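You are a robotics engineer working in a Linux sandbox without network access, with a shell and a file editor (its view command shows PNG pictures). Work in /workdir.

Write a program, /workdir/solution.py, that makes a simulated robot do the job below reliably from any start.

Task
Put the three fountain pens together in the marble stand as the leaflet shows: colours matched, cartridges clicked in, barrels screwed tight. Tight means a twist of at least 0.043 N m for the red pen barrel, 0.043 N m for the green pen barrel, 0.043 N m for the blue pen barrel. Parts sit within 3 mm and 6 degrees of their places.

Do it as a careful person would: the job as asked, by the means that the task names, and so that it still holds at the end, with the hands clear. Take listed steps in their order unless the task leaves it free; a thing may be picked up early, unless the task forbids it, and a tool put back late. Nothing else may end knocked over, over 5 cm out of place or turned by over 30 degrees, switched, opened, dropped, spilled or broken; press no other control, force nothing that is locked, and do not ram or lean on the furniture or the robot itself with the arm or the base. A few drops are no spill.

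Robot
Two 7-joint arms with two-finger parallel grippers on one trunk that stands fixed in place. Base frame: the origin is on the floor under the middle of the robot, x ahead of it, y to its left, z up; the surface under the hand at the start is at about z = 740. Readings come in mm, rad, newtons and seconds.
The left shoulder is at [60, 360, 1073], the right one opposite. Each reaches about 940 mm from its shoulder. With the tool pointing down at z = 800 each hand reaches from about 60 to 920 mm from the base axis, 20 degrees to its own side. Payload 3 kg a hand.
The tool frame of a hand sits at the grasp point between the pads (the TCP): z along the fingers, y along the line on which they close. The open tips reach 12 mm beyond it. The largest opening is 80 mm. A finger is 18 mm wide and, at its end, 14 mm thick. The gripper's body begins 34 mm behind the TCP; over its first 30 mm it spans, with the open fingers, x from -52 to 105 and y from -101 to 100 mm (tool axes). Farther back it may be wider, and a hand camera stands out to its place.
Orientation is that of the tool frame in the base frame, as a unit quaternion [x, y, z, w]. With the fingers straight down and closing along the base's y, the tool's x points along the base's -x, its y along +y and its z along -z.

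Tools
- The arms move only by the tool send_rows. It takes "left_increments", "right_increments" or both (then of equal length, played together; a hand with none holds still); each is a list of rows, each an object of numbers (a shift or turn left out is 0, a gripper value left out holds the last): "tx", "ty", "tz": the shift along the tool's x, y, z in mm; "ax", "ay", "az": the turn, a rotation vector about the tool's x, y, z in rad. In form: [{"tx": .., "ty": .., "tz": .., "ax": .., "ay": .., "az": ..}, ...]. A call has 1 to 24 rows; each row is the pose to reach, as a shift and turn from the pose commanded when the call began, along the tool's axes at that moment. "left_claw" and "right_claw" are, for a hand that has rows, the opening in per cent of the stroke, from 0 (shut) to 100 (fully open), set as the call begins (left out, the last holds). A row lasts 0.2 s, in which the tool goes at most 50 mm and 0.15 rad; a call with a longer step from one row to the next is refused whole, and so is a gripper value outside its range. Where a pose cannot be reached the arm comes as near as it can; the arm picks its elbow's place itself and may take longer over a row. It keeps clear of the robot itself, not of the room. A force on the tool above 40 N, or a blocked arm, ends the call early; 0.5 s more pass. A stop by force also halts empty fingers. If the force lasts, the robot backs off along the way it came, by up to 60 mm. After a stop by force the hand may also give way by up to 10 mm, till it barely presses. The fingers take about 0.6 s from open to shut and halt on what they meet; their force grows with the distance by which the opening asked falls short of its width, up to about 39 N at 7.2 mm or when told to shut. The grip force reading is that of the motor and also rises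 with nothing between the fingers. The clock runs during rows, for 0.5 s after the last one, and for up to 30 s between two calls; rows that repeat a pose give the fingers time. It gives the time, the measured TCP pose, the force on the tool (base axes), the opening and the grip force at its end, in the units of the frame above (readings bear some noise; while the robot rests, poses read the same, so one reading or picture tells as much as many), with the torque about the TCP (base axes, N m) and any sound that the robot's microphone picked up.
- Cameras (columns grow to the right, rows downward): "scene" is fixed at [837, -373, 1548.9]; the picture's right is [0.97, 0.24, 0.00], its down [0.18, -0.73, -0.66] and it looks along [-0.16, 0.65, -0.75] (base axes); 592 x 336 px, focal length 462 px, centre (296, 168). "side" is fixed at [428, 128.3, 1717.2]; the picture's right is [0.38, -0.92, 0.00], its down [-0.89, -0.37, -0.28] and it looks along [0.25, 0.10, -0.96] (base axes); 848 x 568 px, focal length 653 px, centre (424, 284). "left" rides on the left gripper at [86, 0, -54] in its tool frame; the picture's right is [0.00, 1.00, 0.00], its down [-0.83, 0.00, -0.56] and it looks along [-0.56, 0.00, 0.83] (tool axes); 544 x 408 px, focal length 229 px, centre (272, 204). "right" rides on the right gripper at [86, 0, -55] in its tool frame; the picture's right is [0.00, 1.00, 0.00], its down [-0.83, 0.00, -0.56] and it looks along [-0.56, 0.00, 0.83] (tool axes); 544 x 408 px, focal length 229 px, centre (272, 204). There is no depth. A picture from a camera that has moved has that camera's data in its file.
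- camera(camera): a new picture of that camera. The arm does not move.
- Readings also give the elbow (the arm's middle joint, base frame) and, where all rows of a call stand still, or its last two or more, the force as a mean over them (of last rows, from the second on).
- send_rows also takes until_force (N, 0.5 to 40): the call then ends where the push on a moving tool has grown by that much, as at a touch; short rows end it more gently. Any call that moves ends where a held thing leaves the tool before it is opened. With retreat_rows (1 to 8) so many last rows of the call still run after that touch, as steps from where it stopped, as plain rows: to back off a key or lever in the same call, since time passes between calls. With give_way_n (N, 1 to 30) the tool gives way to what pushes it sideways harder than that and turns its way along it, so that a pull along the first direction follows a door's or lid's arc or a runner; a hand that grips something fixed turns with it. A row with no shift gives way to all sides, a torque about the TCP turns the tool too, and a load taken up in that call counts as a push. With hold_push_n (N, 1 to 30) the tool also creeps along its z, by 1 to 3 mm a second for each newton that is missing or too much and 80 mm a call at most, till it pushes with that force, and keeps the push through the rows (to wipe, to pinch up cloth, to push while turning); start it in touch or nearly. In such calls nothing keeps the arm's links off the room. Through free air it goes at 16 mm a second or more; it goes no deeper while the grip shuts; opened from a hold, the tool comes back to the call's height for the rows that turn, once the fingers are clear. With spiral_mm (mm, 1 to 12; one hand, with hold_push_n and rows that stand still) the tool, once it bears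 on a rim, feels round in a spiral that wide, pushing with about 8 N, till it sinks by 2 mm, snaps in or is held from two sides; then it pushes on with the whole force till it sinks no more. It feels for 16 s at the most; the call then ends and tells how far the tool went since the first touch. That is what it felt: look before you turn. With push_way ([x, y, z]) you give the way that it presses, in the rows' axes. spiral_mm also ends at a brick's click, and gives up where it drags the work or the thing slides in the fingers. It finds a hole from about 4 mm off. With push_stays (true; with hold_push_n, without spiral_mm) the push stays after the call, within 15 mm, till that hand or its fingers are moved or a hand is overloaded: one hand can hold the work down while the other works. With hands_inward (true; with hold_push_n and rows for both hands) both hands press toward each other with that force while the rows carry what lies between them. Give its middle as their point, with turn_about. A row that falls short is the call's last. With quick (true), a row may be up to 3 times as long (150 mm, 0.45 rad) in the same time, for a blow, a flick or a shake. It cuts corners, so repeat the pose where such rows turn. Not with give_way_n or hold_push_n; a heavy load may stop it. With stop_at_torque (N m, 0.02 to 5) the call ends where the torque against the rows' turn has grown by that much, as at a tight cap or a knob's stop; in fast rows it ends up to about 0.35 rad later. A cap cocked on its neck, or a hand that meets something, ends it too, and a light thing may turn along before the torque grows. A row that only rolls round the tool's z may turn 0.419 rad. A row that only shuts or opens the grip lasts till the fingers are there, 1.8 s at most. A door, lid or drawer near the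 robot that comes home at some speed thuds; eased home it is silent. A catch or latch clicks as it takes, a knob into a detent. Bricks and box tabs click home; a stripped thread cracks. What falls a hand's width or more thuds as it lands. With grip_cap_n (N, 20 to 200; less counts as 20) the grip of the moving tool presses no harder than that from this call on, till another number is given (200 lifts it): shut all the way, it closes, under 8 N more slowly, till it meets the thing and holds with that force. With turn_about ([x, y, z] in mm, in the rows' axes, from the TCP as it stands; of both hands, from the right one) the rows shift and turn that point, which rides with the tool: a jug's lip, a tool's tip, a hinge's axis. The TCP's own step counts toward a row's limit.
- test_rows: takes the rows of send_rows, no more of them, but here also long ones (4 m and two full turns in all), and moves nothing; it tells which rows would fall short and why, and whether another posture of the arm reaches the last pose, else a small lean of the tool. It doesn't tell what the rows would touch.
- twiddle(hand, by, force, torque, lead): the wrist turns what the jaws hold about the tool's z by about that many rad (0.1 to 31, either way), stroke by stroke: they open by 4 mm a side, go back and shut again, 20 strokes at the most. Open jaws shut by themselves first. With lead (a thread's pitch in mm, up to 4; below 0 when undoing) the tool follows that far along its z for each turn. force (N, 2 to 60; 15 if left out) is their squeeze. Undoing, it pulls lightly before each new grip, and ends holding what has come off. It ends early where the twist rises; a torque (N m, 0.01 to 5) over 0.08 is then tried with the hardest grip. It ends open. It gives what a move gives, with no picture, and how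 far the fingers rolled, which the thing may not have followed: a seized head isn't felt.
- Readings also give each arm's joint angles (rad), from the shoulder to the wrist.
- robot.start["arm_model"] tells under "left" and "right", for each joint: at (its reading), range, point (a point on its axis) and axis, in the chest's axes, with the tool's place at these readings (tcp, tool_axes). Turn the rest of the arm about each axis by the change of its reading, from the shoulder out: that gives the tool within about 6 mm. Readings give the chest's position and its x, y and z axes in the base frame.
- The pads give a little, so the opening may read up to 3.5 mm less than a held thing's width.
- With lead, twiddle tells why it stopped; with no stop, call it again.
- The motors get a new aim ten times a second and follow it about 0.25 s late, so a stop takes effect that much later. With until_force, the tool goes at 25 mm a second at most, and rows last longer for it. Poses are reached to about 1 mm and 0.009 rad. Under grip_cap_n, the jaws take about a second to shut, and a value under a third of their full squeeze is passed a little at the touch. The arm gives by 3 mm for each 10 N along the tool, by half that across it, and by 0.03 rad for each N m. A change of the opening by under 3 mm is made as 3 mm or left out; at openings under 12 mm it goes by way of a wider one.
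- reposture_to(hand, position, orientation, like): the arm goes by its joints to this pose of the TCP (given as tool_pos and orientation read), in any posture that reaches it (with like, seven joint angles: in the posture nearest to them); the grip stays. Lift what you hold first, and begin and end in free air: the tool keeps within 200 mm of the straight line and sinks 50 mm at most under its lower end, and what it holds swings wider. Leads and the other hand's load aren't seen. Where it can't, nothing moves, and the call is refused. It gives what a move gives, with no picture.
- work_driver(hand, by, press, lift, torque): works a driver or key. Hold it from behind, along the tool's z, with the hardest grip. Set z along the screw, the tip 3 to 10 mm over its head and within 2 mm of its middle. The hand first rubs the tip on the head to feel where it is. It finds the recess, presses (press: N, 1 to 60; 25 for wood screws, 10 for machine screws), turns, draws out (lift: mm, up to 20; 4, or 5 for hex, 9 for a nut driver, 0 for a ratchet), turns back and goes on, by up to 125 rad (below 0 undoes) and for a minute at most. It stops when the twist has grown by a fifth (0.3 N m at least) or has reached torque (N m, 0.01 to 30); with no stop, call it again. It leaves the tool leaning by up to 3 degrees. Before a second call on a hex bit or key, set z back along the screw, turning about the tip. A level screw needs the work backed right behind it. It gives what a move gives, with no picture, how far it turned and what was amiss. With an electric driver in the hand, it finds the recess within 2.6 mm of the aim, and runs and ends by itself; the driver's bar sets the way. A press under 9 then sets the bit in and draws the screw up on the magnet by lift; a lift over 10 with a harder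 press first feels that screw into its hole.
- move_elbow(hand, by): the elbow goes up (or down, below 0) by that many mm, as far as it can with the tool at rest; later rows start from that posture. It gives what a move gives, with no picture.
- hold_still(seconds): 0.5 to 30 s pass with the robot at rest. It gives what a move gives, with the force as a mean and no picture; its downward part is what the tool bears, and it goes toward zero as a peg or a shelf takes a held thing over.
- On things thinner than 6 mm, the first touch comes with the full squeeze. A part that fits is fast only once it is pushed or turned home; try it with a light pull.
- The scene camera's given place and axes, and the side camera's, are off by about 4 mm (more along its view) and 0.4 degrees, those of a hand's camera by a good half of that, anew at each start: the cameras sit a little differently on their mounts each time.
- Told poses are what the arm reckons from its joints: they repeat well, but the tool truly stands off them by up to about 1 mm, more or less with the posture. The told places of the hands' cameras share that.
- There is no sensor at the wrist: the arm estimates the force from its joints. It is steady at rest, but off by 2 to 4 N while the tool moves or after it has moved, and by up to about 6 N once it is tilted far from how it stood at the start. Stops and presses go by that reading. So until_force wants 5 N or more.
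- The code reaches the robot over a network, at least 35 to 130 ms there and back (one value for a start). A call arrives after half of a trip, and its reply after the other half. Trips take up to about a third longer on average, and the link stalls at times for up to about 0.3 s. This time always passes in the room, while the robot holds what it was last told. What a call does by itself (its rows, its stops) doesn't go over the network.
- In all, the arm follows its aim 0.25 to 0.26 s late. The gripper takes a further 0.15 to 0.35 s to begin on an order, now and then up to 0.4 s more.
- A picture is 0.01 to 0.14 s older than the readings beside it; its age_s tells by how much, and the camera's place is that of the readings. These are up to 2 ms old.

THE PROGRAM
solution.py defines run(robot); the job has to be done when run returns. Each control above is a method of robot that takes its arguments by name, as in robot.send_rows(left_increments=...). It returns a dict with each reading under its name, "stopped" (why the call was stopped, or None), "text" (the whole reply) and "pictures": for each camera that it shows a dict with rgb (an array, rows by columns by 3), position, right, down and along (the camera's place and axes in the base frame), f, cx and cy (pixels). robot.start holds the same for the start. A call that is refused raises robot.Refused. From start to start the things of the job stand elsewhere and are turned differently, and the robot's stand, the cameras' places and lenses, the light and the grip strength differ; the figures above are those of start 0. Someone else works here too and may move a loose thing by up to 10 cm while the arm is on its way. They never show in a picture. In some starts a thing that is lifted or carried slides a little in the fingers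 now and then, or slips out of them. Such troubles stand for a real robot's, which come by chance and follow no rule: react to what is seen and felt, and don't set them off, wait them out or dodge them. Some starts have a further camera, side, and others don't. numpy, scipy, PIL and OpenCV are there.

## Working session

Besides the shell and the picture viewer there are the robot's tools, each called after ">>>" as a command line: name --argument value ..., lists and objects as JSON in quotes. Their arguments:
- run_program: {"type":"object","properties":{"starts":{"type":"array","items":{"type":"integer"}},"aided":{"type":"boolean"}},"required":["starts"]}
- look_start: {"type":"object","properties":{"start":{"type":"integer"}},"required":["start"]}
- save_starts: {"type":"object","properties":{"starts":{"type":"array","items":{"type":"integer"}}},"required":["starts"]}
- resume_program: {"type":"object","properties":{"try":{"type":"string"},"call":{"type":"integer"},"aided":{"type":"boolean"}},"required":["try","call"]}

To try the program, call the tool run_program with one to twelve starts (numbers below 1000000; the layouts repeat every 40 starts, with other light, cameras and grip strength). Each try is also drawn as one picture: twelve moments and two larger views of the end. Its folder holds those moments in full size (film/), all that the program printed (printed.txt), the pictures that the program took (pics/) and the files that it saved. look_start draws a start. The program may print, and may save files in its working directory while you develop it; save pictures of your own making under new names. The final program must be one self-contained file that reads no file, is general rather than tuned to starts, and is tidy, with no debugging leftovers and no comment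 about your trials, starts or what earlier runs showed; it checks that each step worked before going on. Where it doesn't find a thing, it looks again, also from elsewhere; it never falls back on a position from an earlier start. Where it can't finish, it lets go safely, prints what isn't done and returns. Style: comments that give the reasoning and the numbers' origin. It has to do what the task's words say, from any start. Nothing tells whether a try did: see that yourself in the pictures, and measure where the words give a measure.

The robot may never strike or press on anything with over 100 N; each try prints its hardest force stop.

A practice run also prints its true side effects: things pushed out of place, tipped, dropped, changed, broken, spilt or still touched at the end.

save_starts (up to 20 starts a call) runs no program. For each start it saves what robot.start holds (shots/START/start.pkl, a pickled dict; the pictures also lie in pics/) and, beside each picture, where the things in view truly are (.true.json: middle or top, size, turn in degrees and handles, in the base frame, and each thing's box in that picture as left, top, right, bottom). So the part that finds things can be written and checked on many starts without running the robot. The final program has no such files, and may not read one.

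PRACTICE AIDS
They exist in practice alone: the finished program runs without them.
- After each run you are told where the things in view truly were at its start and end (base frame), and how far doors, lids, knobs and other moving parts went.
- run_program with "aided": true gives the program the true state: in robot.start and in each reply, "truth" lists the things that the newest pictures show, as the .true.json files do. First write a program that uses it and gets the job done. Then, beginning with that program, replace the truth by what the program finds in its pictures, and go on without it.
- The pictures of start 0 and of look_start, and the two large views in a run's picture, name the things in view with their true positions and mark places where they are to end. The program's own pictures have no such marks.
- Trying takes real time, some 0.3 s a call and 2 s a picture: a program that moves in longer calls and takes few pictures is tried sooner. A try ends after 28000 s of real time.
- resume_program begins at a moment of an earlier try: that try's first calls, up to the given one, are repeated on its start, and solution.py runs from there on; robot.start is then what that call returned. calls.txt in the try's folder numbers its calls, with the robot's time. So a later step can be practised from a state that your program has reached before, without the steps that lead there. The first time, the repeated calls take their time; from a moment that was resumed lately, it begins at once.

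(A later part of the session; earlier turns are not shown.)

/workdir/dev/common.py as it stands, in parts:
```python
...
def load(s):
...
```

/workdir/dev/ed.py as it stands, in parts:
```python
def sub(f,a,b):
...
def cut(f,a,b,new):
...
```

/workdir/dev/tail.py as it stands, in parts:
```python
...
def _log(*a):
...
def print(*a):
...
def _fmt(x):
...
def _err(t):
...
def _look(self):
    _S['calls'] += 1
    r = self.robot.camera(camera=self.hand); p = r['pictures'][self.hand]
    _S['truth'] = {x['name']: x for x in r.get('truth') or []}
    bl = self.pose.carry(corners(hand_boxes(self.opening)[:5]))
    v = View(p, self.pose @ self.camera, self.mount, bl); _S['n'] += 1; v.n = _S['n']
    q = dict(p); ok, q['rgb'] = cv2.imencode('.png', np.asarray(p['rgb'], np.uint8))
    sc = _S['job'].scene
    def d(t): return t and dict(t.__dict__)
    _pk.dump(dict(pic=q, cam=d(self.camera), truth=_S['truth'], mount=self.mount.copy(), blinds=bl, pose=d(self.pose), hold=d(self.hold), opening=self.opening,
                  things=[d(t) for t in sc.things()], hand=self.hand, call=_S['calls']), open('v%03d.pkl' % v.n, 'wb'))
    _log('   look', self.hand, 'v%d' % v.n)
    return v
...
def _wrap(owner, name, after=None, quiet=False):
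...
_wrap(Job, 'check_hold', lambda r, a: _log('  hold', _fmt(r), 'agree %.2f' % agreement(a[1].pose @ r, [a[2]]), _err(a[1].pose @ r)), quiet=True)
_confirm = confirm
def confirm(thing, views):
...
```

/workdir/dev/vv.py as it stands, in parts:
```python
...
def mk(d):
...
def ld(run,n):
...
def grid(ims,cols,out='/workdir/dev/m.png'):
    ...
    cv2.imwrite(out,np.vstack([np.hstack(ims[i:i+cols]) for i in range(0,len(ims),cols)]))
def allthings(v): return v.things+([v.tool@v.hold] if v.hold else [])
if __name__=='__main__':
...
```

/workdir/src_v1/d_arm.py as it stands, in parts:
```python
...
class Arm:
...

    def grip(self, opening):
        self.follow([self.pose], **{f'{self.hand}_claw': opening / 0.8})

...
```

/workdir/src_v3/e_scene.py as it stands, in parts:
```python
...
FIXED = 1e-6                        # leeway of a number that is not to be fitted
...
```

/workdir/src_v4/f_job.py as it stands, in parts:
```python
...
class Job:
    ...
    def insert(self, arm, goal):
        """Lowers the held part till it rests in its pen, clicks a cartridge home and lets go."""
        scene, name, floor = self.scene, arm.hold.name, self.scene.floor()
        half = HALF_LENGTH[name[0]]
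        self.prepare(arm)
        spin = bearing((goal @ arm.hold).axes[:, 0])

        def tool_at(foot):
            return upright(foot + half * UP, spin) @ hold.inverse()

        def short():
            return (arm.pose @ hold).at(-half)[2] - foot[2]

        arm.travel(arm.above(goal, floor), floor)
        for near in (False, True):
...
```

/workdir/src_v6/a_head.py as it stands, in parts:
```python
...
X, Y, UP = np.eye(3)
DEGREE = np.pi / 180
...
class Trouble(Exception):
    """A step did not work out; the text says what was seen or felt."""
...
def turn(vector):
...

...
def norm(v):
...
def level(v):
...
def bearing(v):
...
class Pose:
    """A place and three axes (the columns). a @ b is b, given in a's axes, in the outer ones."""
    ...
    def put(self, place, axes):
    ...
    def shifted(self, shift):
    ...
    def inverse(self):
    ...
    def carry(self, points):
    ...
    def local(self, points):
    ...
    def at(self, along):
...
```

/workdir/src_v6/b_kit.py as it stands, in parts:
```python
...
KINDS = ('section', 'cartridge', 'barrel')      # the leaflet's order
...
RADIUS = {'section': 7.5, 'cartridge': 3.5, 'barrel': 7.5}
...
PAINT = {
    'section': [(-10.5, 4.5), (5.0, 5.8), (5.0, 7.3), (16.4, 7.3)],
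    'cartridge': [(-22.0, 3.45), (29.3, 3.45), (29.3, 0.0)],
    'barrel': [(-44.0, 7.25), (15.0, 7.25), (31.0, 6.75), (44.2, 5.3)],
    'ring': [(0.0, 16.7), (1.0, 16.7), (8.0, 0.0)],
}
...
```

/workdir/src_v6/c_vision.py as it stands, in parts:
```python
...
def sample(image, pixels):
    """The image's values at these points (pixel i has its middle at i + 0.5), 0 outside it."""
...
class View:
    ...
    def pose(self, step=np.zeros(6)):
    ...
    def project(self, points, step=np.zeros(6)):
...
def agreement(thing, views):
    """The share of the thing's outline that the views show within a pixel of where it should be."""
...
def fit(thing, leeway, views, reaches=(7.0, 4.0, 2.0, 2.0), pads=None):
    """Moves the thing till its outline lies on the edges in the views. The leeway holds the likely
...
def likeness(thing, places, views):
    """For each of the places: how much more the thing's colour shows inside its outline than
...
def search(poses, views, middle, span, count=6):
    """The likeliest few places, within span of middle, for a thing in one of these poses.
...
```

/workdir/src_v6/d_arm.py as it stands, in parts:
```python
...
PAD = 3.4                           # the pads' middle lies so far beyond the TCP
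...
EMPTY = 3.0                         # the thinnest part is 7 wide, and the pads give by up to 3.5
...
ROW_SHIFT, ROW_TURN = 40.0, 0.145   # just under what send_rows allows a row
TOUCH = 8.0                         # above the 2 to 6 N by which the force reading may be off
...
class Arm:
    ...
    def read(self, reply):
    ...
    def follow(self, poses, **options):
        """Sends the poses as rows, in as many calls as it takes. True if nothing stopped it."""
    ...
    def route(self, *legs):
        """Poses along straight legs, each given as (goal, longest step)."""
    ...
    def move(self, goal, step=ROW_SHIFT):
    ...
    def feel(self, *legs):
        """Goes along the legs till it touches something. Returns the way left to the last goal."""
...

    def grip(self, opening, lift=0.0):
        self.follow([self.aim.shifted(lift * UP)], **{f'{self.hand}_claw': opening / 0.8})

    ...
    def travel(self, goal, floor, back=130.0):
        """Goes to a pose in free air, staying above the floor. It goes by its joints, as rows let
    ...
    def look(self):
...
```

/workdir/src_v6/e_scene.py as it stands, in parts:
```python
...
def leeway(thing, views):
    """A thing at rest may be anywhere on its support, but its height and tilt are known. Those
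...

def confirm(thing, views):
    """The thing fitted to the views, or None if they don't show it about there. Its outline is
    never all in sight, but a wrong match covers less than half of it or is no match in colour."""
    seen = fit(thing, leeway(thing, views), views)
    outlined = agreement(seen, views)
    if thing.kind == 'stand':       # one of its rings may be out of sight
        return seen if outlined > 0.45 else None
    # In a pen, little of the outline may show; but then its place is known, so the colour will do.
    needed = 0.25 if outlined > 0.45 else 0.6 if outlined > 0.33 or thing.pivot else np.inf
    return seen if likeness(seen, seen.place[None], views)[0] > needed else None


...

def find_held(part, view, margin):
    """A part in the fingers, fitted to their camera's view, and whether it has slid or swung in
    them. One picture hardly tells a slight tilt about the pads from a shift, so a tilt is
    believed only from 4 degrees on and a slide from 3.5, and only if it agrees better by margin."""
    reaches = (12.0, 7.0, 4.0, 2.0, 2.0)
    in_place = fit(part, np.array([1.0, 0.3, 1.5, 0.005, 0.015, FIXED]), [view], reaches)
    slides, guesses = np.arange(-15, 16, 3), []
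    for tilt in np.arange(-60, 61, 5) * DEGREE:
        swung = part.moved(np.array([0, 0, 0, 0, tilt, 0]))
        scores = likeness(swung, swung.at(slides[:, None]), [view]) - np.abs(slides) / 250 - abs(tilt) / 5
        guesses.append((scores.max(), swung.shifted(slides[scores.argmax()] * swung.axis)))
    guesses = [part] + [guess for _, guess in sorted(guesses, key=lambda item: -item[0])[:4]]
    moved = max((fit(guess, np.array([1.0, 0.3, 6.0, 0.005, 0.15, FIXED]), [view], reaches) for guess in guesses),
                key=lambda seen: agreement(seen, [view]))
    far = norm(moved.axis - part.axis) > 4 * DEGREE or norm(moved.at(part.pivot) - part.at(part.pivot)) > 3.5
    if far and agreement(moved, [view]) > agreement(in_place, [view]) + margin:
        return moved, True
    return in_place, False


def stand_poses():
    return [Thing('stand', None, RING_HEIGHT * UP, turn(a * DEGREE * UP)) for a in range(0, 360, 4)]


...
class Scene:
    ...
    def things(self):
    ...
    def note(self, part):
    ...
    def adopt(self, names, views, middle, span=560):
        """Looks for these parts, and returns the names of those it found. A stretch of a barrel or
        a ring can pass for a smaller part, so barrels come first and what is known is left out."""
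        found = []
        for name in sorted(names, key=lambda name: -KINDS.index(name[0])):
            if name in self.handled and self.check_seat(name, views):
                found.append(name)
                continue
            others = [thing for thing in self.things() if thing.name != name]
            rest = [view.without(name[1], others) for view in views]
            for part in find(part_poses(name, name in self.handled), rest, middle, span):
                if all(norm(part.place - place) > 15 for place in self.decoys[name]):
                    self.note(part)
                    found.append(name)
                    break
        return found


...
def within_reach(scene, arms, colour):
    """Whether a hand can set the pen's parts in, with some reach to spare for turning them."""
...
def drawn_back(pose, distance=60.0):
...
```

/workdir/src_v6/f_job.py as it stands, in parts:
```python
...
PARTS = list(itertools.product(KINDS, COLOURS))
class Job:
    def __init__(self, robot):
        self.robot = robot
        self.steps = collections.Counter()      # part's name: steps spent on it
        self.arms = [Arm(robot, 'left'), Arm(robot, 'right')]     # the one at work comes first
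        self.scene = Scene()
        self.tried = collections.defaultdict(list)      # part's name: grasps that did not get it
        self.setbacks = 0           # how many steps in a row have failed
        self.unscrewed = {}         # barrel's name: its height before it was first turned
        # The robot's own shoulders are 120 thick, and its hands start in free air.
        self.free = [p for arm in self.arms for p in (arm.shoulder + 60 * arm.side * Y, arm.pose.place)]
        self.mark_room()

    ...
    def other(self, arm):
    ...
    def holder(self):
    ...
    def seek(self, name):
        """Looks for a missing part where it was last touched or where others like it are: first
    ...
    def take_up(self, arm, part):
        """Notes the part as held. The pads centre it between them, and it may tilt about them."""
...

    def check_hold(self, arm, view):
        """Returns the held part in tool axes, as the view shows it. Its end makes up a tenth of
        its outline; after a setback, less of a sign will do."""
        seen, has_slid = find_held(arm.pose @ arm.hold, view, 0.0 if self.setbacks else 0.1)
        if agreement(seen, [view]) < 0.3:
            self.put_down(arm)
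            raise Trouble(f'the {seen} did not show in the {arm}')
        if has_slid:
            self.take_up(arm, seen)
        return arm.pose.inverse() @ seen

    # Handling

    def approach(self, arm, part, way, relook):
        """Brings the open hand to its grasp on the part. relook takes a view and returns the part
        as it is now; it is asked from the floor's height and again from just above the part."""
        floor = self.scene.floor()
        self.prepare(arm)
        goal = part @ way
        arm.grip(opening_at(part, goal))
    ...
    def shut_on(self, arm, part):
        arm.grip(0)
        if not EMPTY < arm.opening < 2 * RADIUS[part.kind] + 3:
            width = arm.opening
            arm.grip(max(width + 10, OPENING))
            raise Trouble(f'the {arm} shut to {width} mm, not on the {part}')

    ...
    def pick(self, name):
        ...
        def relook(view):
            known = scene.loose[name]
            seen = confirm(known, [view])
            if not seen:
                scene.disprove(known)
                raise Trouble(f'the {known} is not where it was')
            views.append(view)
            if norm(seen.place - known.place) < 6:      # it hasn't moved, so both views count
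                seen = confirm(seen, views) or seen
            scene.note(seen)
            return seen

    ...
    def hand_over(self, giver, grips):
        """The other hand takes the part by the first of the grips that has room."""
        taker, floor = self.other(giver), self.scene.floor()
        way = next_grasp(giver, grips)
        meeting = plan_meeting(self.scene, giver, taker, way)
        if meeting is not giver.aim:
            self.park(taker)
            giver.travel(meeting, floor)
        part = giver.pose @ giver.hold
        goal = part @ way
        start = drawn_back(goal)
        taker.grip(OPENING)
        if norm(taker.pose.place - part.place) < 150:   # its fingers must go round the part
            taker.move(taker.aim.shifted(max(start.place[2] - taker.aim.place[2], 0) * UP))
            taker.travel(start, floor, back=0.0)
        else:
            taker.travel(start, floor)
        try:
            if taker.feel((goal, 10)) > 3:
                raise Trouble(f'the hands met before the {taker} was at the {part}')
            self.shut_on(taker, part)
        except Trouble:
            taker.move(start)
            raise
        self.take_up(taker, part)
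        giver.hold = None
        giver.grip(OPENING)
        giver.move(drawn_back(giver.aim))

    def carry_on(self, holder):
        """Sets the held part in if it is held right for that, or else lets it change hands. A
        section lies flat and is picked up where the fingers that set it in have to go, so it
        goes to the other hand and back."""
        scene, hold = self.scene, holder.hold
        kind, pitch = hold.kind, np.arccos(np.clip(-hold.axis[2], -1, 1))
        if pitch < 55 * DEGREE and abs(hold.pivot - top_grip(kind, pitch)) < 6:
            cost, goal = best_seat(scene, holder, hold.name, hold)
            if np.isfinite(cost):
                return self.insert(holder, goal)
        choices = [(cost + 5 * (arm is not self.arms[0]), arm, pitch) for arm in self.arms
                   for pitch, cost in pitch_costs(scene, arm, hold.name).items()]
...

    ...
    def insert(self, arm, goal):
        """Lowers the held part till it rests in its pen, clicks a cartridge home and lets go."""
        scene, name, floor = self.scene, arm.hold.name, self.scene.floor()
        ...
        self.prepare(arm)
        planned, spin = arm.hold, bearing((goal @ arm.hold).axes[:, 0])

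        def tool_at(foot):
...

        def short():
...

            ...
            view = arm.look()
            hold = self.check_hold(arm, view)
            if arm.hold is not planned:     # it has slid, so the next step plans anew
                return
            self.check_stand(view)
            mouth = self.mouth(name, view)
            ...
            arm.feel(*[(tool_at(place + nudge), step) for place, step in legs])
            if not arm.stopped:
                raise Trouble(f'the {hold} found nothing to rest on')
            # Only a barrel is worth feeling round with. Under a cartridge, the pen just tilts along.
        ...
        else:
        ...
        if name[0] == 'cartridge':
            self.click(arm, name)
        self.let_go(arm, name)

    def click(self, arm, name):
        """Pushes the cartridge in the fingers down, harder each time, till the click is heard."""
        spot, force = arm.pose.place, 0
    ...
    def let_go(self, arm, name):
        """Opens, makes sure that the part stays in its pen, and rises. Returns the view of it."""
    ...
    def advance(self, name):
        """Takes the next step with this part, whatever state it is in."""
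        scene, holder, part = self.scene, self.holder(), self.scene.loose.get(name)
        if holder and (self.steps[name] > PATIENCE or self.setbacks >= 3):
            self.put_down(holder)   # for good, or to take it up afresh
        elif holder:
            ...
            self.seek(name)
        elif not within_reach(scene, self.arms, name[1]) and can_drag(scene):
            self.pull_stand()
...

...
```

View /workdir/dev/m.png

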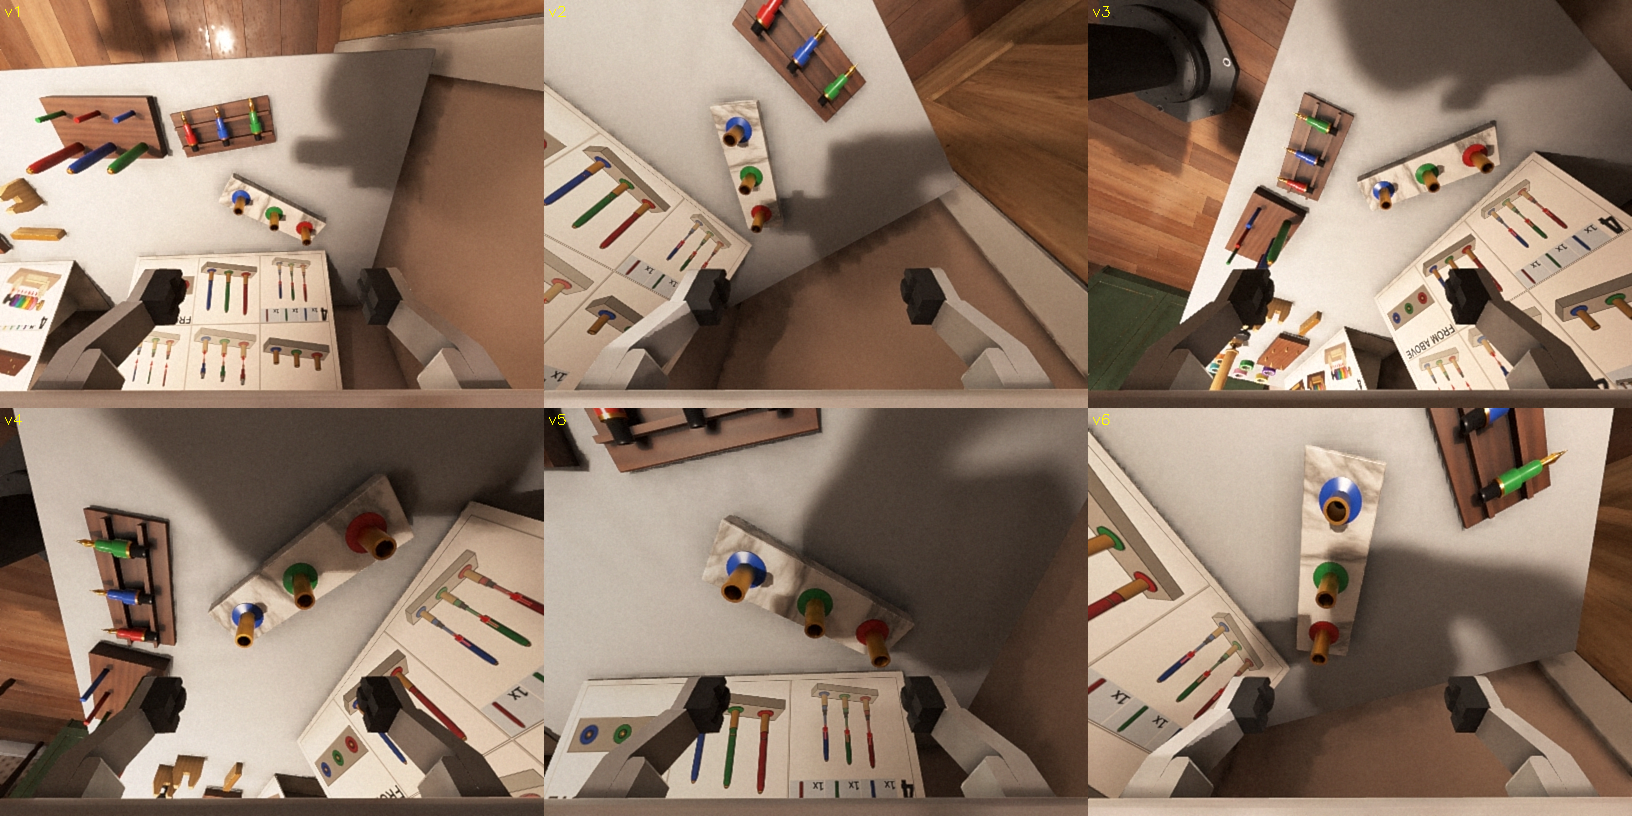

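```bash
cd /workdir/dev && cat common.py pk.py | head -60; cat > pk2.py <<'E'
from vv import *
from common import load
import os,re
NM={'section':'nib section','cartridge':'ink cartridge','barrel':'pen barrel'}
def picks(run):
    L=open(f'/workdir/runs/{run}/log.txt').read().split('\n'); out=[]; seen=set()
    for i,l in enumerate(L):
        m=re.search(r' pick \[(\w+), (\w+)\]',l)
        if m and m.groups() not in seen:
            seen.add(m.groups()); ns=[]
            for k in L[i+1:]:
                if re.search(r'took|PRINT',k): break
                q=re.search(r'look \w+ v(\d+)',k)
                if q: ns.append(int(q.group(1)))
            if len(ns)>=2: out.append((m.groups(),ns[-2:]))
    return out
if __name__=='__main__':
  R=[]
  for run in sorted(glob.glob('../runs/03[3-5]*')):
    run=os.path.basename(run); S,T=load(int(run.split('start')[1])%40)
    for name,ns in picks(run):
        t=T.get(f'{name[1]} {NM[name[0]]}')
        if not t: continue
        V=[ld(run,n) for n in ns]; k=[x for x in V[0].things if x.name==name][0]
        a=fit(k,leeway(k,V[:1]),V[:1]); b=fit(a,leeway(a,V[1:]),V[1:]); j=fit(a,leeway(a,V),V)
        tight=leeway(a,V)*np.where(leeway(a,V)==9,2/9,1)
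        c=fit(k,tight,V[:1]); d=fit(k,tight,V)
        e=[norm(level(x.place-t['centre'])) for x in (k,a,b,j,c,d)]
        R.append((run,name,ns,e,[agreement(x,V[:1]) for x in (a,c)],[agreement(x,V[1:]) for x in (b,j,d)]))
  pickle.dump(R,open('pk2.pkl','wb'))
  for kind in KINDS:
    E=np.array([r[3] for r in R if r[1][0]==kind]); print(kind,len(E),'survey first second joint tight1 tightjoint\n rms',np.sqrt((E**2).mean(0)),'\n max',E.max(0))
  for r in R:
    if max(r[3])>3.5: print(r[0],r[1],r[2],np.array(r[3]).round(1),np.round(r[4],2),np.round(r[5],2))
E
python3 pk2.py
```

```text
import json,glob,pickle,numpy as np,cv2
def load(s):
    st=pickle.load(open(f'/workdir/shots/{s}/start.pkl','rb'))
    T={}
    for f in glob.glob(f'/workdir/shots/{s}/pics/*.true.json'):
        for t in json.load(open(f))['things']:
            T[t['name']]=t
    return st,T
from vv import *
from common import load
import re,os
N={'section': 'nib section', 'cartridge': 'ink cartridge', 'barrel': 'pen barrel'}
R={}
for run in sys.argv[1:]:
    run=os.path.basename(run); S,T=load(int(run.split('start')[1])%40)
    L=open(f'/workdir/runs/{run}/log.txt').read()
    seen=set()
    for m in re.finditer(r' pick \[(\w+), (\w+)\](.*?)took',L,re.S):
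        ns=re.findall(r'look \w+ v(\d+)',m[3]); name=(m[1],m[2])
        if name in seen or 'PRINT' in m[3] or len(ns)<2: continue
        seen.add(name)
        a,b=[ld(run,int(n)) for n in ns[-2:]]; b.mount=a.mount
        p=[t for t in a.things if t.name==name][0]; x=T.get(f'{name[1]} {N[name[0]]}')
        if not x: continue
        st=a.things[0]; off=level(st.place-T['marble pen stand']['centre'])
        if norm(off)>8: off=0*off
        true=level(np.array(x['centre']))+off
        F=frame(UP,level(b.tool.axes[:,0]))
        lw=leeway(p,[a]); lw2=lw.copy(); lw2[0 if not p.stands else 2]=0.3
        f1=fit(p,lw,[a]); f1.place[2]=p.place[2]
        r=[f1,fit(f1,lw,[b]),fit(f1,lw2,[b]),fit(f1,lw,[a,b]),fit(f1,lw2,[a,b])]
        e=[((level(t.place)-true)@F)[:2] for t in [p]+r]
        R.setdefault(name[0],[]).append(e)
        if np.abs(e[2]).max()>2: print(run,name,ns[-2:],np.array(e)[:,0], 'lean %.0f'%(np.arccos(-b.tool.axis[2])/DEGREE))
for k,r in R.items(): print(k,len(r)); print(np.hstack([np.mean(r,0),np.std(r,0),np.abs(r).max(0)]))
section 107 survey first second joint tight1 tightjoint
 rms [1.59 1.46 1.62 1.47 1.42 1.43] 
 max [6.82 6.91 9.65 8.68 6.8  8.16]
cartridge 93 survey first second joint tight1 tightjoint
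 rms [1.31 1.23 1.79 1.39 1.12 1.18] 
 max [3.27 2.4  5.49 4.2  2.24 2.89]
barrel 93 survey first second joint tight1 tightjoint
 rms [1.46 1.08 1.02 1.03 1.05 1.  ] 
 max [7.56 2.95 2.4  2.6  2.75 2.44]
033_start1009 ('cartridge', 'blue') [50, 51] [1.2 2.2 3.6 3.4 2.1 2.9] [1. 1.] [1.   0.98 0.98]
033_start1023 ('section', 'blue') [7, 8] [5.6 1.  0.7 0.5 1.2 0.9] [0.93 0.92] [0.65 0.59 0.58]
033_start1023 ('section', 'green') [12, 13] [4.1 0.7 1.6 1.1 0.8 1. ] [0.8 0.7] [0.47 0.34 0.41]
033_start1023 ('section', 'red') [17, 18] [4.1 1.9 2.1 2.  1.7 1.8] [0.77 0.73] [0.65 0.69 0.57]
034_start1011 ('section', 'red') [14, 15] [6.8 6.9 9.6 8.7 6.8 8.2] [0.48 0.5 ] [0.23 0.26 0.23]
034_start1011 ('barrel', 'blue') [61, 62] [7.6 1.5 2.4 2.3 1.  1.9] [0.87 0.78] [0.92 0.92 0.91]
035_start1093 ('cartridge', 'green') [39, 40] [0.7 2.  4.9 1.6 1.5 0.4] [0.99 0.99] [0.89 0.9  0.9 ]
035_start1109 ('cartridge', 'green') [39, 40] [0.8 1.1 4.9 4.2 1.1 1.8] [0.8 0.8] [0.9  0.89 0.89]
035_start1110 ('cartridge', 'red') [31, 32] [0.5 2.  4.8 1.5 1.3 0.8] [0.9  0.93] [0.88 0.9  0.86]
035_start1113 ('cartridge', 'red') [31, 32] [0.3 0.7 5.5 0.1 0.5 0.1] [0.99 0.99] [0.79 0.84 0.84]
```

```bash
cd /workdir/dev && python3 - <<'E'
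import glob,re,numpy as np,os
np.set_printoptions(suppress=True,precision=1)
R=[]
for run in sorted(glob.glob('../runs/03[0-5]*')):
    if not os.path.exists(run+'/log.txt'): continue
    took=None
    for l in open(run+'/log.txt'):
        m=re.search(r'(took|hold) (\w+) (\w+)@\[(.*?)\]/\[(.*?)\](.*)',l)
        if not m: continue
        p=np.array(m[4].split(),float); a=np.array(m[5].split(),float)
        if m[1]=='took': took=(p,a)
        elif took: R.append((np.linalg.norm(p-took[0]),os.path.basename(run),l.split()[0],m[2],m[3],p-took[0],a-took[1],m[6][:12]))
R.sort(key=lambda r:-r[0]); print(len(R))
for r in R[:22]: print('%.1f'%r[0],*r[1:])
for k in ('section','cartridge','barrel'):
    D=np.array([r[5] for r in R if r[4]==k]); print(k,D.mean(0),D.std(0))
E
ls ../runs/035_start1109; grep -il "slid\|slip" ../runs/*/printed.txt | head -20
```

```text
798
6.4 034_start1056 837.8 blue barrel [-5.3 -0.  -3.5] [5. 0. 0.]  agree 0.59 
3.8 033_start1009 264.9 green section [-1.2  0.  -3.6] [0. 0. 0.]  agree 0.86 
3.8 033_start1009 261.6 green section [-1.4  0.  -3.5] [ 0. -0.  0.]  agree 0.77 
3.4 033_start1020 387.3 green cartridge [ 3.1 -0.1 -1.3] [-14.   0.   4.]  agree 0.99 
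3.3 033_start1020 507.7 red cartridge [ 3.  -0.1 -1.4] [-14.   0.   4.]  agree 0.99 
3.1 034_start1056 842.6 blue barrel [-3.1 -0.1  0.5] [3. 0. 0.]  agree 0.52 
3.1 034_start1008 425.4 red section [-1.6  0.  -2.6] [0. 0. 1.]  agree 0.39 
3.0 033_start1020 511.1 red cartridge [ 2.9 -0.1 -0.9] [-13.   0.   4.]  agree 0.96 
2.9 033_start1020 390.6 green cartridge [ 2.8 -0.2 -0.6] [-12.   0.   4.]  agree 0.96 
2.6 033_start1009 185.4 red section [-1.3  0.  -2.2] [0. 0. 0.]  agree 0.77 
2.6 033_start1009 188.7 red section [-1.3  0.  -2.2] [0. 0. 0.]  agree 0.77 
2.5 033_start1022 333.1 blue cartridge [0.8 0.3 2.3] [ 0. -0.  0.]  agree 0.96 
2.4 033_start1022 336.3 blue cartridge [0.9 0.2 2.2] [ 0. -0.  0.]  agree 0.93 
2.3 033_start1021 365.3 blue barrel [0.1 0.  2.3] [1. 0. 0.]  agree 0.88 
2.3 033_start1021 366.6 blue barrel [0.1 0.  2.3] [1. 0. 0.]  agree 0.83 
2.0 035_start1107 392.3 red cartridge [-1.   0.1 -1.7] [ 0. -0.  0.]  agree 0.97 
1.9 034_start1056 285.2 blue section [-1.3 -0.  -1.4] [ 0.  0. -1.]  agree 0.35 
1.9 035_start1107 388.0 red cartridge [-1.   0.1 -1.6] [ 0. -0.  0.]  agree 0.97 
1.8 035_start1106 185.7 green section [0.3 0.1 1.8] [0. 0. 0.]  agree 0.82 
1.8 033_start1021 276.6 blue cartridge [ 0.  -0.1  1.8] [ 1. -0.  0.]  agree 0.95 
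1.8 033_start1020 466.3 red cartridge [ 1.6 -0.1 -0.8] [-8.  0.  2.]  agree 0.97 
1.8 034_start1011 412.7 green cartridge [-0.5 -0.1 -1.7] [0. 0. 0.]  agree 0.93 
section [-0.   0.  -0.1] [0.4 0.1 0.6]
cartridge [-0.1  0.  -0. ] [0.6 0.1 0.9]
barrel [-0.1 -0.   0.3] [0.5 0.2 0.5]
calls.txt
errs.txt
film
film.png
log.txt
pics
printed.txt
solution.py
v001.pkl
v002.pkl
v003.pkl
v004.pkl
v005.pkl
v006.pkl
v007.pkl
v008.pkl
v009.pkl
v010.pkl
v011.pkl
v012.pkl
v013.pkl
v014.pkl
v015.pkl
v016.pkl
v017.pkl
v018.pkl
v019.pkl
v020.pkl
v021.pkl
v022.pkl
v023.pkl
v024.pkl
v025.pkl
v026.pkl
v027.pkl
v028.pkl
v029.pkl
v030.pkl
v031.pkl
v032.pkl
v033.pkl
v034.pkl
v035.pkl
v036.pkl
v037.pkl
v038.pkl
v039.pkl
v040.pkl
v041.pkl
v042.pkl
v043.pkl
v044.pkl
v045.pkl
v046.pkl
v047.pkl
v048.pkl
v049.pkl
v050.pkl
v051.pkl
v052.pkl
v053.pkl
v054.pkl
v055.pkl
v056.pkl
v057.pkl
v058.pkl
v059.pkl
v060.pkl
v061.pkl
v062.pkl
v063.pkl
v064.pkl
v065.pkl
v066.pkl
v067.pkl
v068.pkl
v069.pkl
v070.pkl
v071.pkl
v072.pkl
v073.pkl
v074.pkl
v075.pkl
v076.pkl
v077.pkl
v078.pkl
v079.pkl
v080.pkl
v081.pkl
v082.pkl
v083.pkl
v084.pkl
v085.pkl
v086.pkl
v087.pkl
v088.pkl
v089.pkl
v090.pkl
v091.pkl
v092.pkl
v093.pkl
v094.pkl
v095.pkl
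v096.pkl
v097.pkl
v098.pkl
v099.pkl
v100.pkl
v101.pkl
v102.pkl
v103.pkl
v104.pkl
v105.pkl
v106.pkl
v107.pkl
v108.pkl
v109.pkl
v110.pkl
v111.pkl
v112.pkl
v113.pkl
../runs/034_start1001/printed.txt
../runs/034_start1002/printed.txt
../runs/035_start1113/printed.txt
```

```bash
cd /workdir/dev && python3 - <<'E'
from vv import *
ims=[]
for run,ns,pl in (('035_start1109',(45,46,47,48,49),[605.8,139.2,744.5]),('035_start1113',(37,38,39,40,41),[658.5,256.3,745.])):
    for n in ns:
        v=ld(run,n); c=v.project(np.array(pl)).astype(int); r=70 if n in(49,41) else 35
        im=cv2.resize(v.rgb[max(c[1]-r,0):c[1]+r,max(c[0]-r,0):c[0]+r,::-1].astype(np.uint8),(350,350),interpolation=cv2.INTER_CUBIC); ims.append(im)
grid(ims,5)
E
cat fault.py; cat watch.py | head -30
```

```text
# drop held parts on purpose, to practise the recovery
_cf = Arm.call; _F = dict(rng=None, done=set(), count={}, busy=False)
def _cfault(self, control, goal, **k):
    if _F['rng'] is None:
        _F['rng'] = np.random.default_rng(int(abs(self.robot.start['left_tool_pos'][0] * 1000 + self.robot.start['pictures']['left']['f'] * 1e4)))
        _F['plan'] = {(kind, COLOURS[_F['rng'].integers(3)]): int(_F['rng'].integers(1, 12 if kind == 'section' else 4)) for kind in KINDS}
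        _log('FAULT plan', _F['plan'])
    if self.hold and not _S['job'].other(self).hold and self.hand + '_claw' not in k:
        n = self.hold.name; c = _F['count'][n] = _F['count'].get(n, -1) + 1
        if _F['plan'].get(n) == c:
            _log('FAULT drop', n, (self.pose @ self.hold).place); _bi.print('drop', n, (self.pose @ self.hold).place)
            row = {self.hand + '_increments': [dict(tx=0.0)]}
            self.robot.send_rows(**row, **{self.hand + '_claw': 30}); self.robot.send_rows(**row, **{self.hand + '_claw': 0}); _S['calls'] += 2
    _cf(self, control, goal, **k)
Arm.call = _cfault
# watch the held part after every call
_c0 = Arm.call; _W = {}
def _cw(self, control, goal, **k):
    _c0(self, control, goal, **k)
    for a in _S['job'].arms:
        if a.hold:
            _S['calls'] += 1
            r = a.robot.camera(camera=a.hand); T = {x['name']: x for x in r.get('truth') or []}
            x = T.get(f'{a.hold.colour} {_NAMES[a.hold.kind]}')
            if not x: _log('   watch', a.hand, 'unseen'); continue
            loc = a.pose.local(np.array(x['centre'])); key = (a.hand, a.hold.name)
            exp = np.degrees(np.arccos(min(1, (a.pose @ a.hold).axis[2])))
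            if key not in _W or norm(loc - _W[key]) > 2.2 or abs(exp - x['tilt']) > 4:
                _log('   WATCH', 'first' if key not in _W else 'CHANGE', a.hand, a.hold, loc, 'prior', a.hold.place, 'tilt', x['tilt'], 'exp %.0f' % exp)
                _W[key] = loc
        else:
            for key in [k_ for k_ in _W if k_[0] == a.hand]: del _W[key]
Arm.call = _cw
```

View /workdir/dev/m.png

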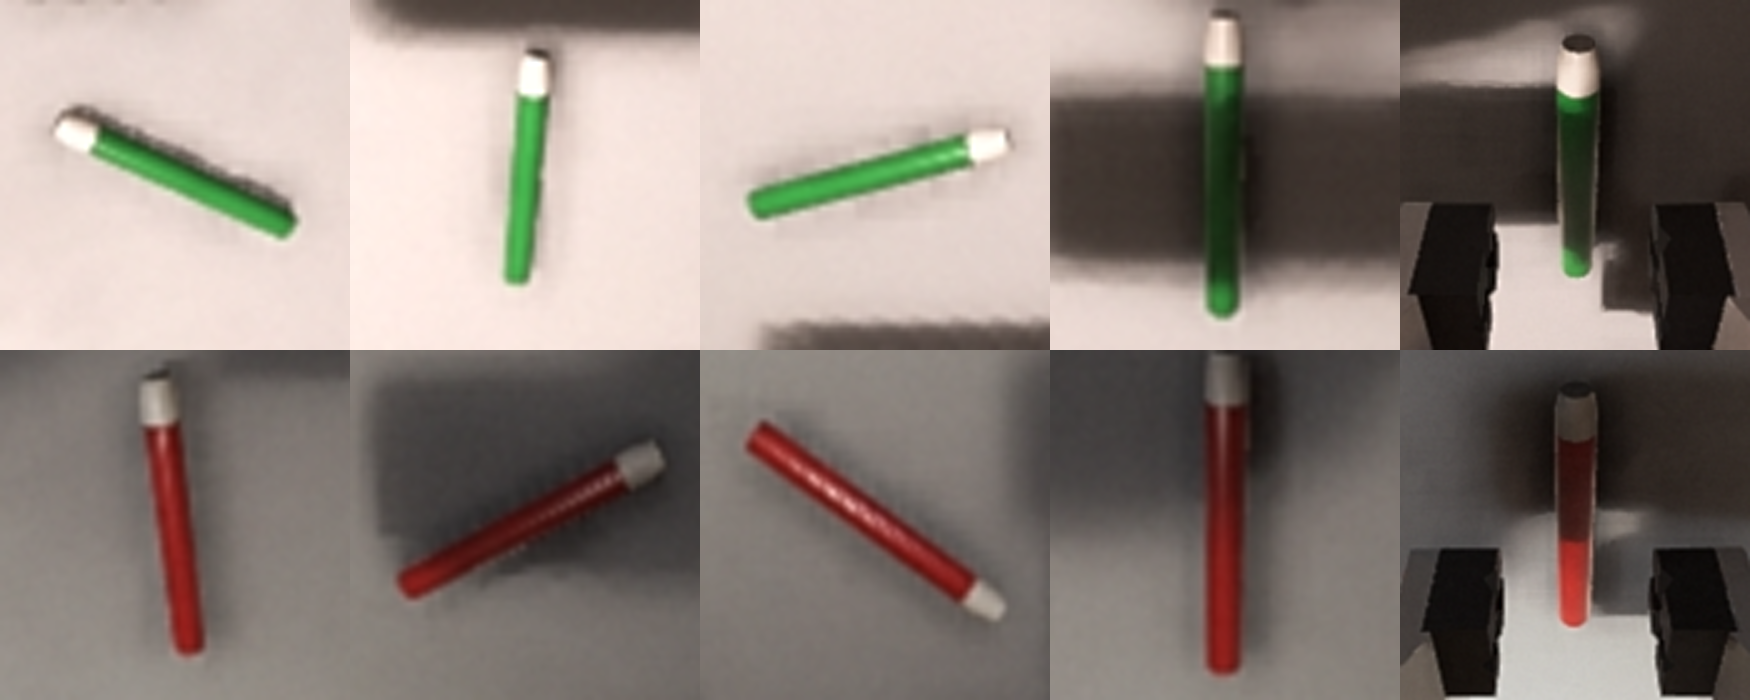

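```bash
cd /workdir && cat dev/ed.py && cat > /tmp/e1.py <<'E'
import sys; sys.path.insert(0,'/workdir/dev')
from ed import *
S='src/e_scene.py'; J='src/f_job.py'; A='src/d_arm.py'
sub(S,'''def confirm(thing, views):
    """The thing fitted to the views, or None if they don't show it about there. Its outline is
    never all in sight, but a wrong match covers less than half of it or is no match in colour."""
    seen = fit(thing, leeway(thing, views), views)
''','''def confirm(thing, views, doubt=np.inf):
    """The thing fitted to the views, or None if they don't show it about there. doubt is how far
    off its place is likely to be, where that is known. Its outline is never all in sight, but a
    wrong match covers less than half of it or is no match in colour."""
    seen = fit(thing, np.minimum(leeway(thing, views), doubt), views)
''')
cut(S,'def find_held(','def stand_poses(','''def find_held(part, views, doubt, margin):
    """A part in the fingers, fitted to the views, and whether it has slid or swung in them. doubt
    is how far aside the views may show it. A slight tilt about the pads looks much like a shift,
    so a tilt is believed only from 4 degrees on and a slide from 3.5, and only if it agrees better
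    by margin."""
    reaches = (12.0, 7.0, 4.0, 2.0, 2.0)
    in_place = fit(part, np.array([1.0, doubt, 1.5, 0.005, 0.015, FIXED]), views, reaches)
    slides, guesses = np.array(list(itertools.product((-5, 0, 5), [0], range(-15, 16, 3)))), []
    for tilt in np.arange(-60, 61, 5) * DEGREE:
        swung = part.moved(np.array([0, 0, 0, 0, tilt, 0]))
        scores = likeness(swung, swung.carry(slides), views) - np.abs(slides).sum(1) / 250 - abs(tilt) / 5
        guesses.append((scores.max(), swung.put(swung.carry(slides[scores.argmax()]), swung.axes)))
    guesses = [part] + [guess for _, guess in sorted(guesses, key=lambda item: -item[0])[:4]]
    moved = max((fit(guess, np.array([3.0, doubt, 6.0, 0.005, 0.15, FIXED]), views, reaches) for guess in guesses),
                key=lambda seen: agreement(seen, views))
    far = norm(moved.axis - part.axis) > 4 * DEGREE or norm(moved.at(part.pivot) - part.at(part.pivot)) > 3.5
    if far and agreement(moved, views) > agreement(in_place, views) + margin:
        return moved, True
    return in_place, False


def right_way_round(cartridge, views):
    """A cartridge's colour looks the same from both ends. Its white neck is lighter than the shade
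    that lies close beside it, even on a white table."""
    (low, _), _, (high, _) = PAINT['cartridge']

    def lightness(part):
        neck = part.carry(np.array([(0, y, low - s) for y in (0, -6, 6) for s in (2, 4, 6)]))
        dark = np.array([sample(view.tint['black'], view.project(neck)) for view in views])
        return dark[:, 3:].mean() - dark[:, :3].mean()

    return max(cartridge, cartridge.put(cartridge.at(low + high), cartridge.axes @ turn(np.pi * X)), key=lightness)


''')
sub(S,'''                    self.note(part)
                    found.append(name)
                    break''','''                    self.note(right_way_round(part, views) if part.fallen and name[0] == 'cartridge' else part)
                    found.append(name)
                    break''')
cut(J,'    def check_hold(','    # Handling','')
sub(J,'''        if not EMPTY < arm.opening < 2 * RADIUS[part.kind] + 3:
            width''','''        if arm.stopped or not EMPTY < arm.opening < 2 * RADIUS[part.kind] + 3:
            width''')
cut(J,'''            known = scene.loose[name]
            seen = confirm(known, [view])''','''            scene.note(seen)
            return seen''','''            # From just above, a part's ends hardly show, so that view alone tells little of its
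            # distance. It is held against the first one and the survey, which is good to 2.
            views.append(view)
            seen = confirm(scene.loose[name], views, 2.0)
            if not seen or likeness(seen, seen.place[None], [view])[0] < 0.25:
                scene.loose[name].examined = False
                raise Trouble(f'the {scene.loose[name]} is not where it was')
''')
sub(J,'''        """The other hand takes the part by the first of the grips that has room."""''',
'''        """The other hand takes the part by the first of the grips that has room. It first looks
        from two distances, which shows how the part sits far better than the giver's camera can."""''')
sub(J,'''            taker.travel(start, floor)
        try:
            if taker.feel((goal, 10)) > 3:''','''            taker.travel(start, floor)
        views = [taker.look()]
        taker.move(drawn_back(start))
        seen, has_slid = find_held(part, views + [taker.look()], 1.5, 0.0 if self.setbacks else 0.1)
        if has_slid:                # the next step plans anew
            return self.take_up(giver, seen)
        try:
            if taker.feel((start, ROW_SHIFT), (goal, 10)) > 3:''')
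sub(J,'''            if np.isfinite(cost):
                return self.insert(holder, goal)
''','''            if np.isfinite(cost) and self.insert(holder, goal):
                return
''')
sub(J,'''        """Lowers the held part till it rests in its pen, clicks a cartridge home and lets go."""''',
'''        """Lowers the held part till it rests in its pen, clicks a cartridge home and lets go. It
        returns False beforehand if the part doesn't show where the fingers took it."""''')
sub(J,'''        planned, spin = arm.hold, bearing((goal @ arm.hold).axes[:, 0])
''','''        spin = bearing((goal @ arm.hold).axes[:, 0])
''')
sub(J,'''            hold = self.check_hold(arm, view)
            if arm.hold is not planned:     # it has slid, so the next step plans anew
                return
''','''            # A part's end makes up a tenth of its outline; after a setback, less of a sign will do.
            seen, has_slid = find_held(arm.pose @ arm.hold, [view], 0.3, 0.0 if self.setbacks else 0.1)
            if has_slid or agreement(seen, [view]) < 0.3:
                return False
            hold = arm.pose.inverse() @ seen
''')
sub(J,'''            if not arm.stopped:
                raise Trouble(f'the {hold} found''','''            if not arm.stopped and short() < -3:
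                raise Trouble(f'the {hold} found''')
sub(J,'''            self.click(arm, name)
        self.let_go(arm, name)

    def click''','''            self.click(arm, name)
        self.let_go(arm, name)
        return True

    def click''')
sub(J,'''        scene, holder, part = self.scene, self.holder(), self.scene.loose.get(name)
''','''        scene, holder, part = self.scene, self.holder(), self.scene.loose.get(name)
        unseen = [other for other in PARTS if other not in scene.places and not self.steps[other]]
''')
sub(J,'''        elif not within_reach(scene, self.arms, name[1])''','''        elif unseen:                # a hand can't keep clear of what it hasn't seen
            self.steps[unseen[0]] += 1
            self.seek(unseen[0])
        elif not within_reach(scene, self.arms, name[1])''')
sub(A,'''    def grip(self, opening, lift=0.0):
        self.follow([self.aim.shifted(lift * UP)], **''','''    def grip(self, opening):
        self.follow([self.aim], **''')
E
python3 /tmp/e1.py && diff -r src src_v6 | grep -c '^[<>]'; grep -n "check_hold" src/* dev/*.py | cut -c1-120
```

```text
def sub(f,a,b):
    f='/workdir/'+f; s=open(f).read(); assert s.count(a)==1,(f,a[:80],s.count(a)); open(f,'w').write(s.replace(a,b))
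def cut(f,a,b,new):
    f='/workdir/'+f; s=open(f).read(); assert s.count(a)==1,(f,a,s.count(a)); i=s.index(a); j=s.index(b,i+1) if b else len(s); open(f,'w').write(s[:i]+new+s[j:])
111
dev/tail.py:79:_wrap(Job, 'check_hold', lambda r, a: _log('  hold', _fmt(r), 'agree %.2f' % agreement(a[1].pose @ r, [a[
```

```bash
cd /workdir && cat > /tmp/e2.py <<'E'
import sys; sys.path.insert(0,'/workdir/dev')
from ed import *
S='src/e_scene.py'; J='src/f_job.py'; A='src/d_arm.py'
sub(S,'''    """A part in the fingers, fitted to the views, and whether it has slid or swung in them. doubt
    is how far aside the views may show it. A slight tilt about the pads looks much like a shift,
    so a tilt is believed only from 4 degrees on and a slide from 3.5, and only if it agrees better
    by margin."""''','''    """A part in the fingers, fitted to the views where it is thought to be; and, if it has slid or
    swung in them, where it is now. doubt is how far aside the views may show it. A slight tilt
    about the pads looks much like a shift, so a tilt is believed only from 4 degrees on and a slide
    from 3.5, and only if it agrees better by margin."""''')
sub(S,'''    if far and agreement(moved, views) > agreement(in_place, views) + margin:
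        return moved, True
    return in_place, False
''','''    return in_place, moved if far and agreement(moved, views) > agreement(in_place, views) + margin else None
''')
sub(J,'''        seen, has_slid = find_held(part, views + [taker.look()], 1.5, 0.0 if self.setbacks else 0.1)
        if has_slid:                # the next step plans anew
            return self.take_up(giver, seen)
''','''        _, slid = find_held(part, views + [taker.look()], 1.5, self.margin())
        if slid:                    # the next step plans anew
            return self.take_up(giver, slid)
''')
sub(J,'''            # A part's end makes up a tenth of its outline; after a setback, less of a sign will do.
            seen, has_slid = find_held(arm.pose @ arm.hold, [view], 0.3, 0.0 if self.setbacks else 0.1)
            if has_slid or agreement(seen, [view]) < 0.3:
                return False
''','''            seen, slid = find_held(arm.pose @ arm.hold, [view], 0.3, self.margin())
            # Where two new grips have changed nothing, it is the picture that is at fault.
            if (slid or agreement(seen, [view]) < 0.3) and self.regrips[name] < 2:
                self.regrips[name] += 1
                return False
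''')
sub(J,'''    # Handling
''','''    def margin(self):
        """How much better a held part must match elsewhere before it counts as having slid. Its end
        makes up a tenth of its outline; after a setback, less of a sign will do."""
        return 0.0 if self.setbacks else 0.1

    # Handling
''')
sub(J,'''        self.setbacks = 0           # how many''','''        self.regrips = collections.Counter()    # part's name: how often it seemed to have slid
        self.setbacks = 0           # how many''')
T='dev/tail.py'
cut(T,"_wrap(Job, 'check_hold'","_confirm = confirm",'''_wrap(None, 'find_held', lambda r, a: _log('  held', _fmt(a[1]), _fmt(r[0]), 'off', a[0].local(r[0].place), 'agree %.2f' % agreement(r[0], a[1]), _err(r[0]), *(['SLID', a[0].local(r[1].place), (r[1].axis @ a[0].axes * 100).round(), 'agree %.2f' % agreement(r[1], a[1]), _err(r[1])] if r[1] else [])), quiet=True)
''')
sub(T,'''def confirm(thing, views):
    r = _confirm(thing, views)
    if len(views) == 1 and hasattr(views[0], 'n'):''','''def confirm(thing, views, *a):
    r = _confirm(thing, views, *a)
    if (a or len(views) == 1) and hasattr(views[0], 'n'):''')
sub(T,"things=[d(t) for t in sc.things()], hand","things=[d(t) for t in sc.things()], other=(lambda o: o.hold and d(o.pose @ o.hold))(_S['job'].other(self)), hand")
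sub('dev/vv.py',"v.n=n\n","v.n=n; v.other=mk(d.get('other'))\n")
sub('dev/vv.py',"+([v.tool@v.hold] if v.hold else [])","+([v.tool@v.hold] if v.hold else [])+([v.other] if v.other else [])")
E
python3 /tmp/e2.py; cat > dev/skew.py <<'E'

# take parts a little wrong on purpose, without the program knowing: as good as a slide
_shut = Job.shut_on; _K = dict(rng=None, done=set())
def _sk(self, arm, part):
    if _K['rng'] is None:
        _K['rng'] = np.random.default_rng(int(abs(self.robot.start['pictures']['left']['f'] * 1e4)))
    rng = _K['rng']; key = (part.name, arm.hand, bool(self.holder()))
    if part.name in self.scene.seated or key in _K['done'] or rng.random() < 0.45:
        _K['done'].add(key)
        return _shut(self, arm, part)
    _K['done'].add(key)
    aim = arm.aim; pivot = aim.at(PAD)
    along = rng.uniform(-7, 7); across = rng.uniform(-4, 4); tilt = rng.uniform(-14, 14) * DEGREE * (rng.random() < 0.6)
    if not self.holder():
        along, across = (0, across) if not part.stands else (along * 0.5, across)
    shift = along * part.axis + across * np.cross(aim.axes[:, 1], part.axis)
    if not self.holder() and not part.stands: shift = abs(across) * UP
    R = turn(tilt * aim.axes[:, 1]); off = Pose(pivot + shift + R @ (aim.place - pivot), R @ aim.axes)
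    arm.follow(arm.route((off, 4)), until_force=TOUCH)
    _shut(self, arm, part)
    believed = arm.pose @ aim.inverse() @ part
    _log('FAULT skew', part, 'true in believed', believed.local(part.place), (part.axis @ believed.axes * 100).round())
    _K['lie'] = believed
Job.shut_on = _sk
_tu = Job.take_up
def _tu2(self, arm, part):
    _tu(self, arm, _K.pop('lie', part))
Job.take_up = _tu2
E
cat dev/build.sh; sh dev/build.sh; cd dev; cat hs3.py | head -40
```

```text
cd /workdir; cat src/*.py > final.py; if [ "$1" = final ]; then cp final.py solution.py; else cat final.py dev/tail.py $1 > solution.py; fi; python3 -c "import ast;ast.parse(open('/workdir/solution.py').read())"; wc -l final.py
1668 final.py
from hset import *
rows=[]
for v in held_views():
    h=v.tool@v.hold; half=HALF_LENGTH[h.kind]
    s=fit(h,np.array([1,.3,1.5,.005,.015,FIXED]),[v],(12.,7.,4.,2.,2.))
    s0=PAINT[h.kind][0][0]
    px=v.project(np.array([s.at(s0),h.at(s0)])); d=px[0]-px[1]
    m,sl=find_held(h,v); pm=v.project(np.array([m.at(s0)]))[0]-px[1]
    rows.append((v.run,v.n,str(h),d,agreement(s,[v]),sl,agreement(m,[v]),pm))
for k in KINDS:
    r=[x for x in rows if k in x[2]]; d=np.array([x[3] for x in r]); print(k,len(r),d.mean(0),d.std(0),d.min(0),d.max(0))
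for x in rows:
    if x[5] or abs(x[3]).max()>2.5: print(*[('%.2f'%y if isinstance(y,float) else y) for y in x])
```

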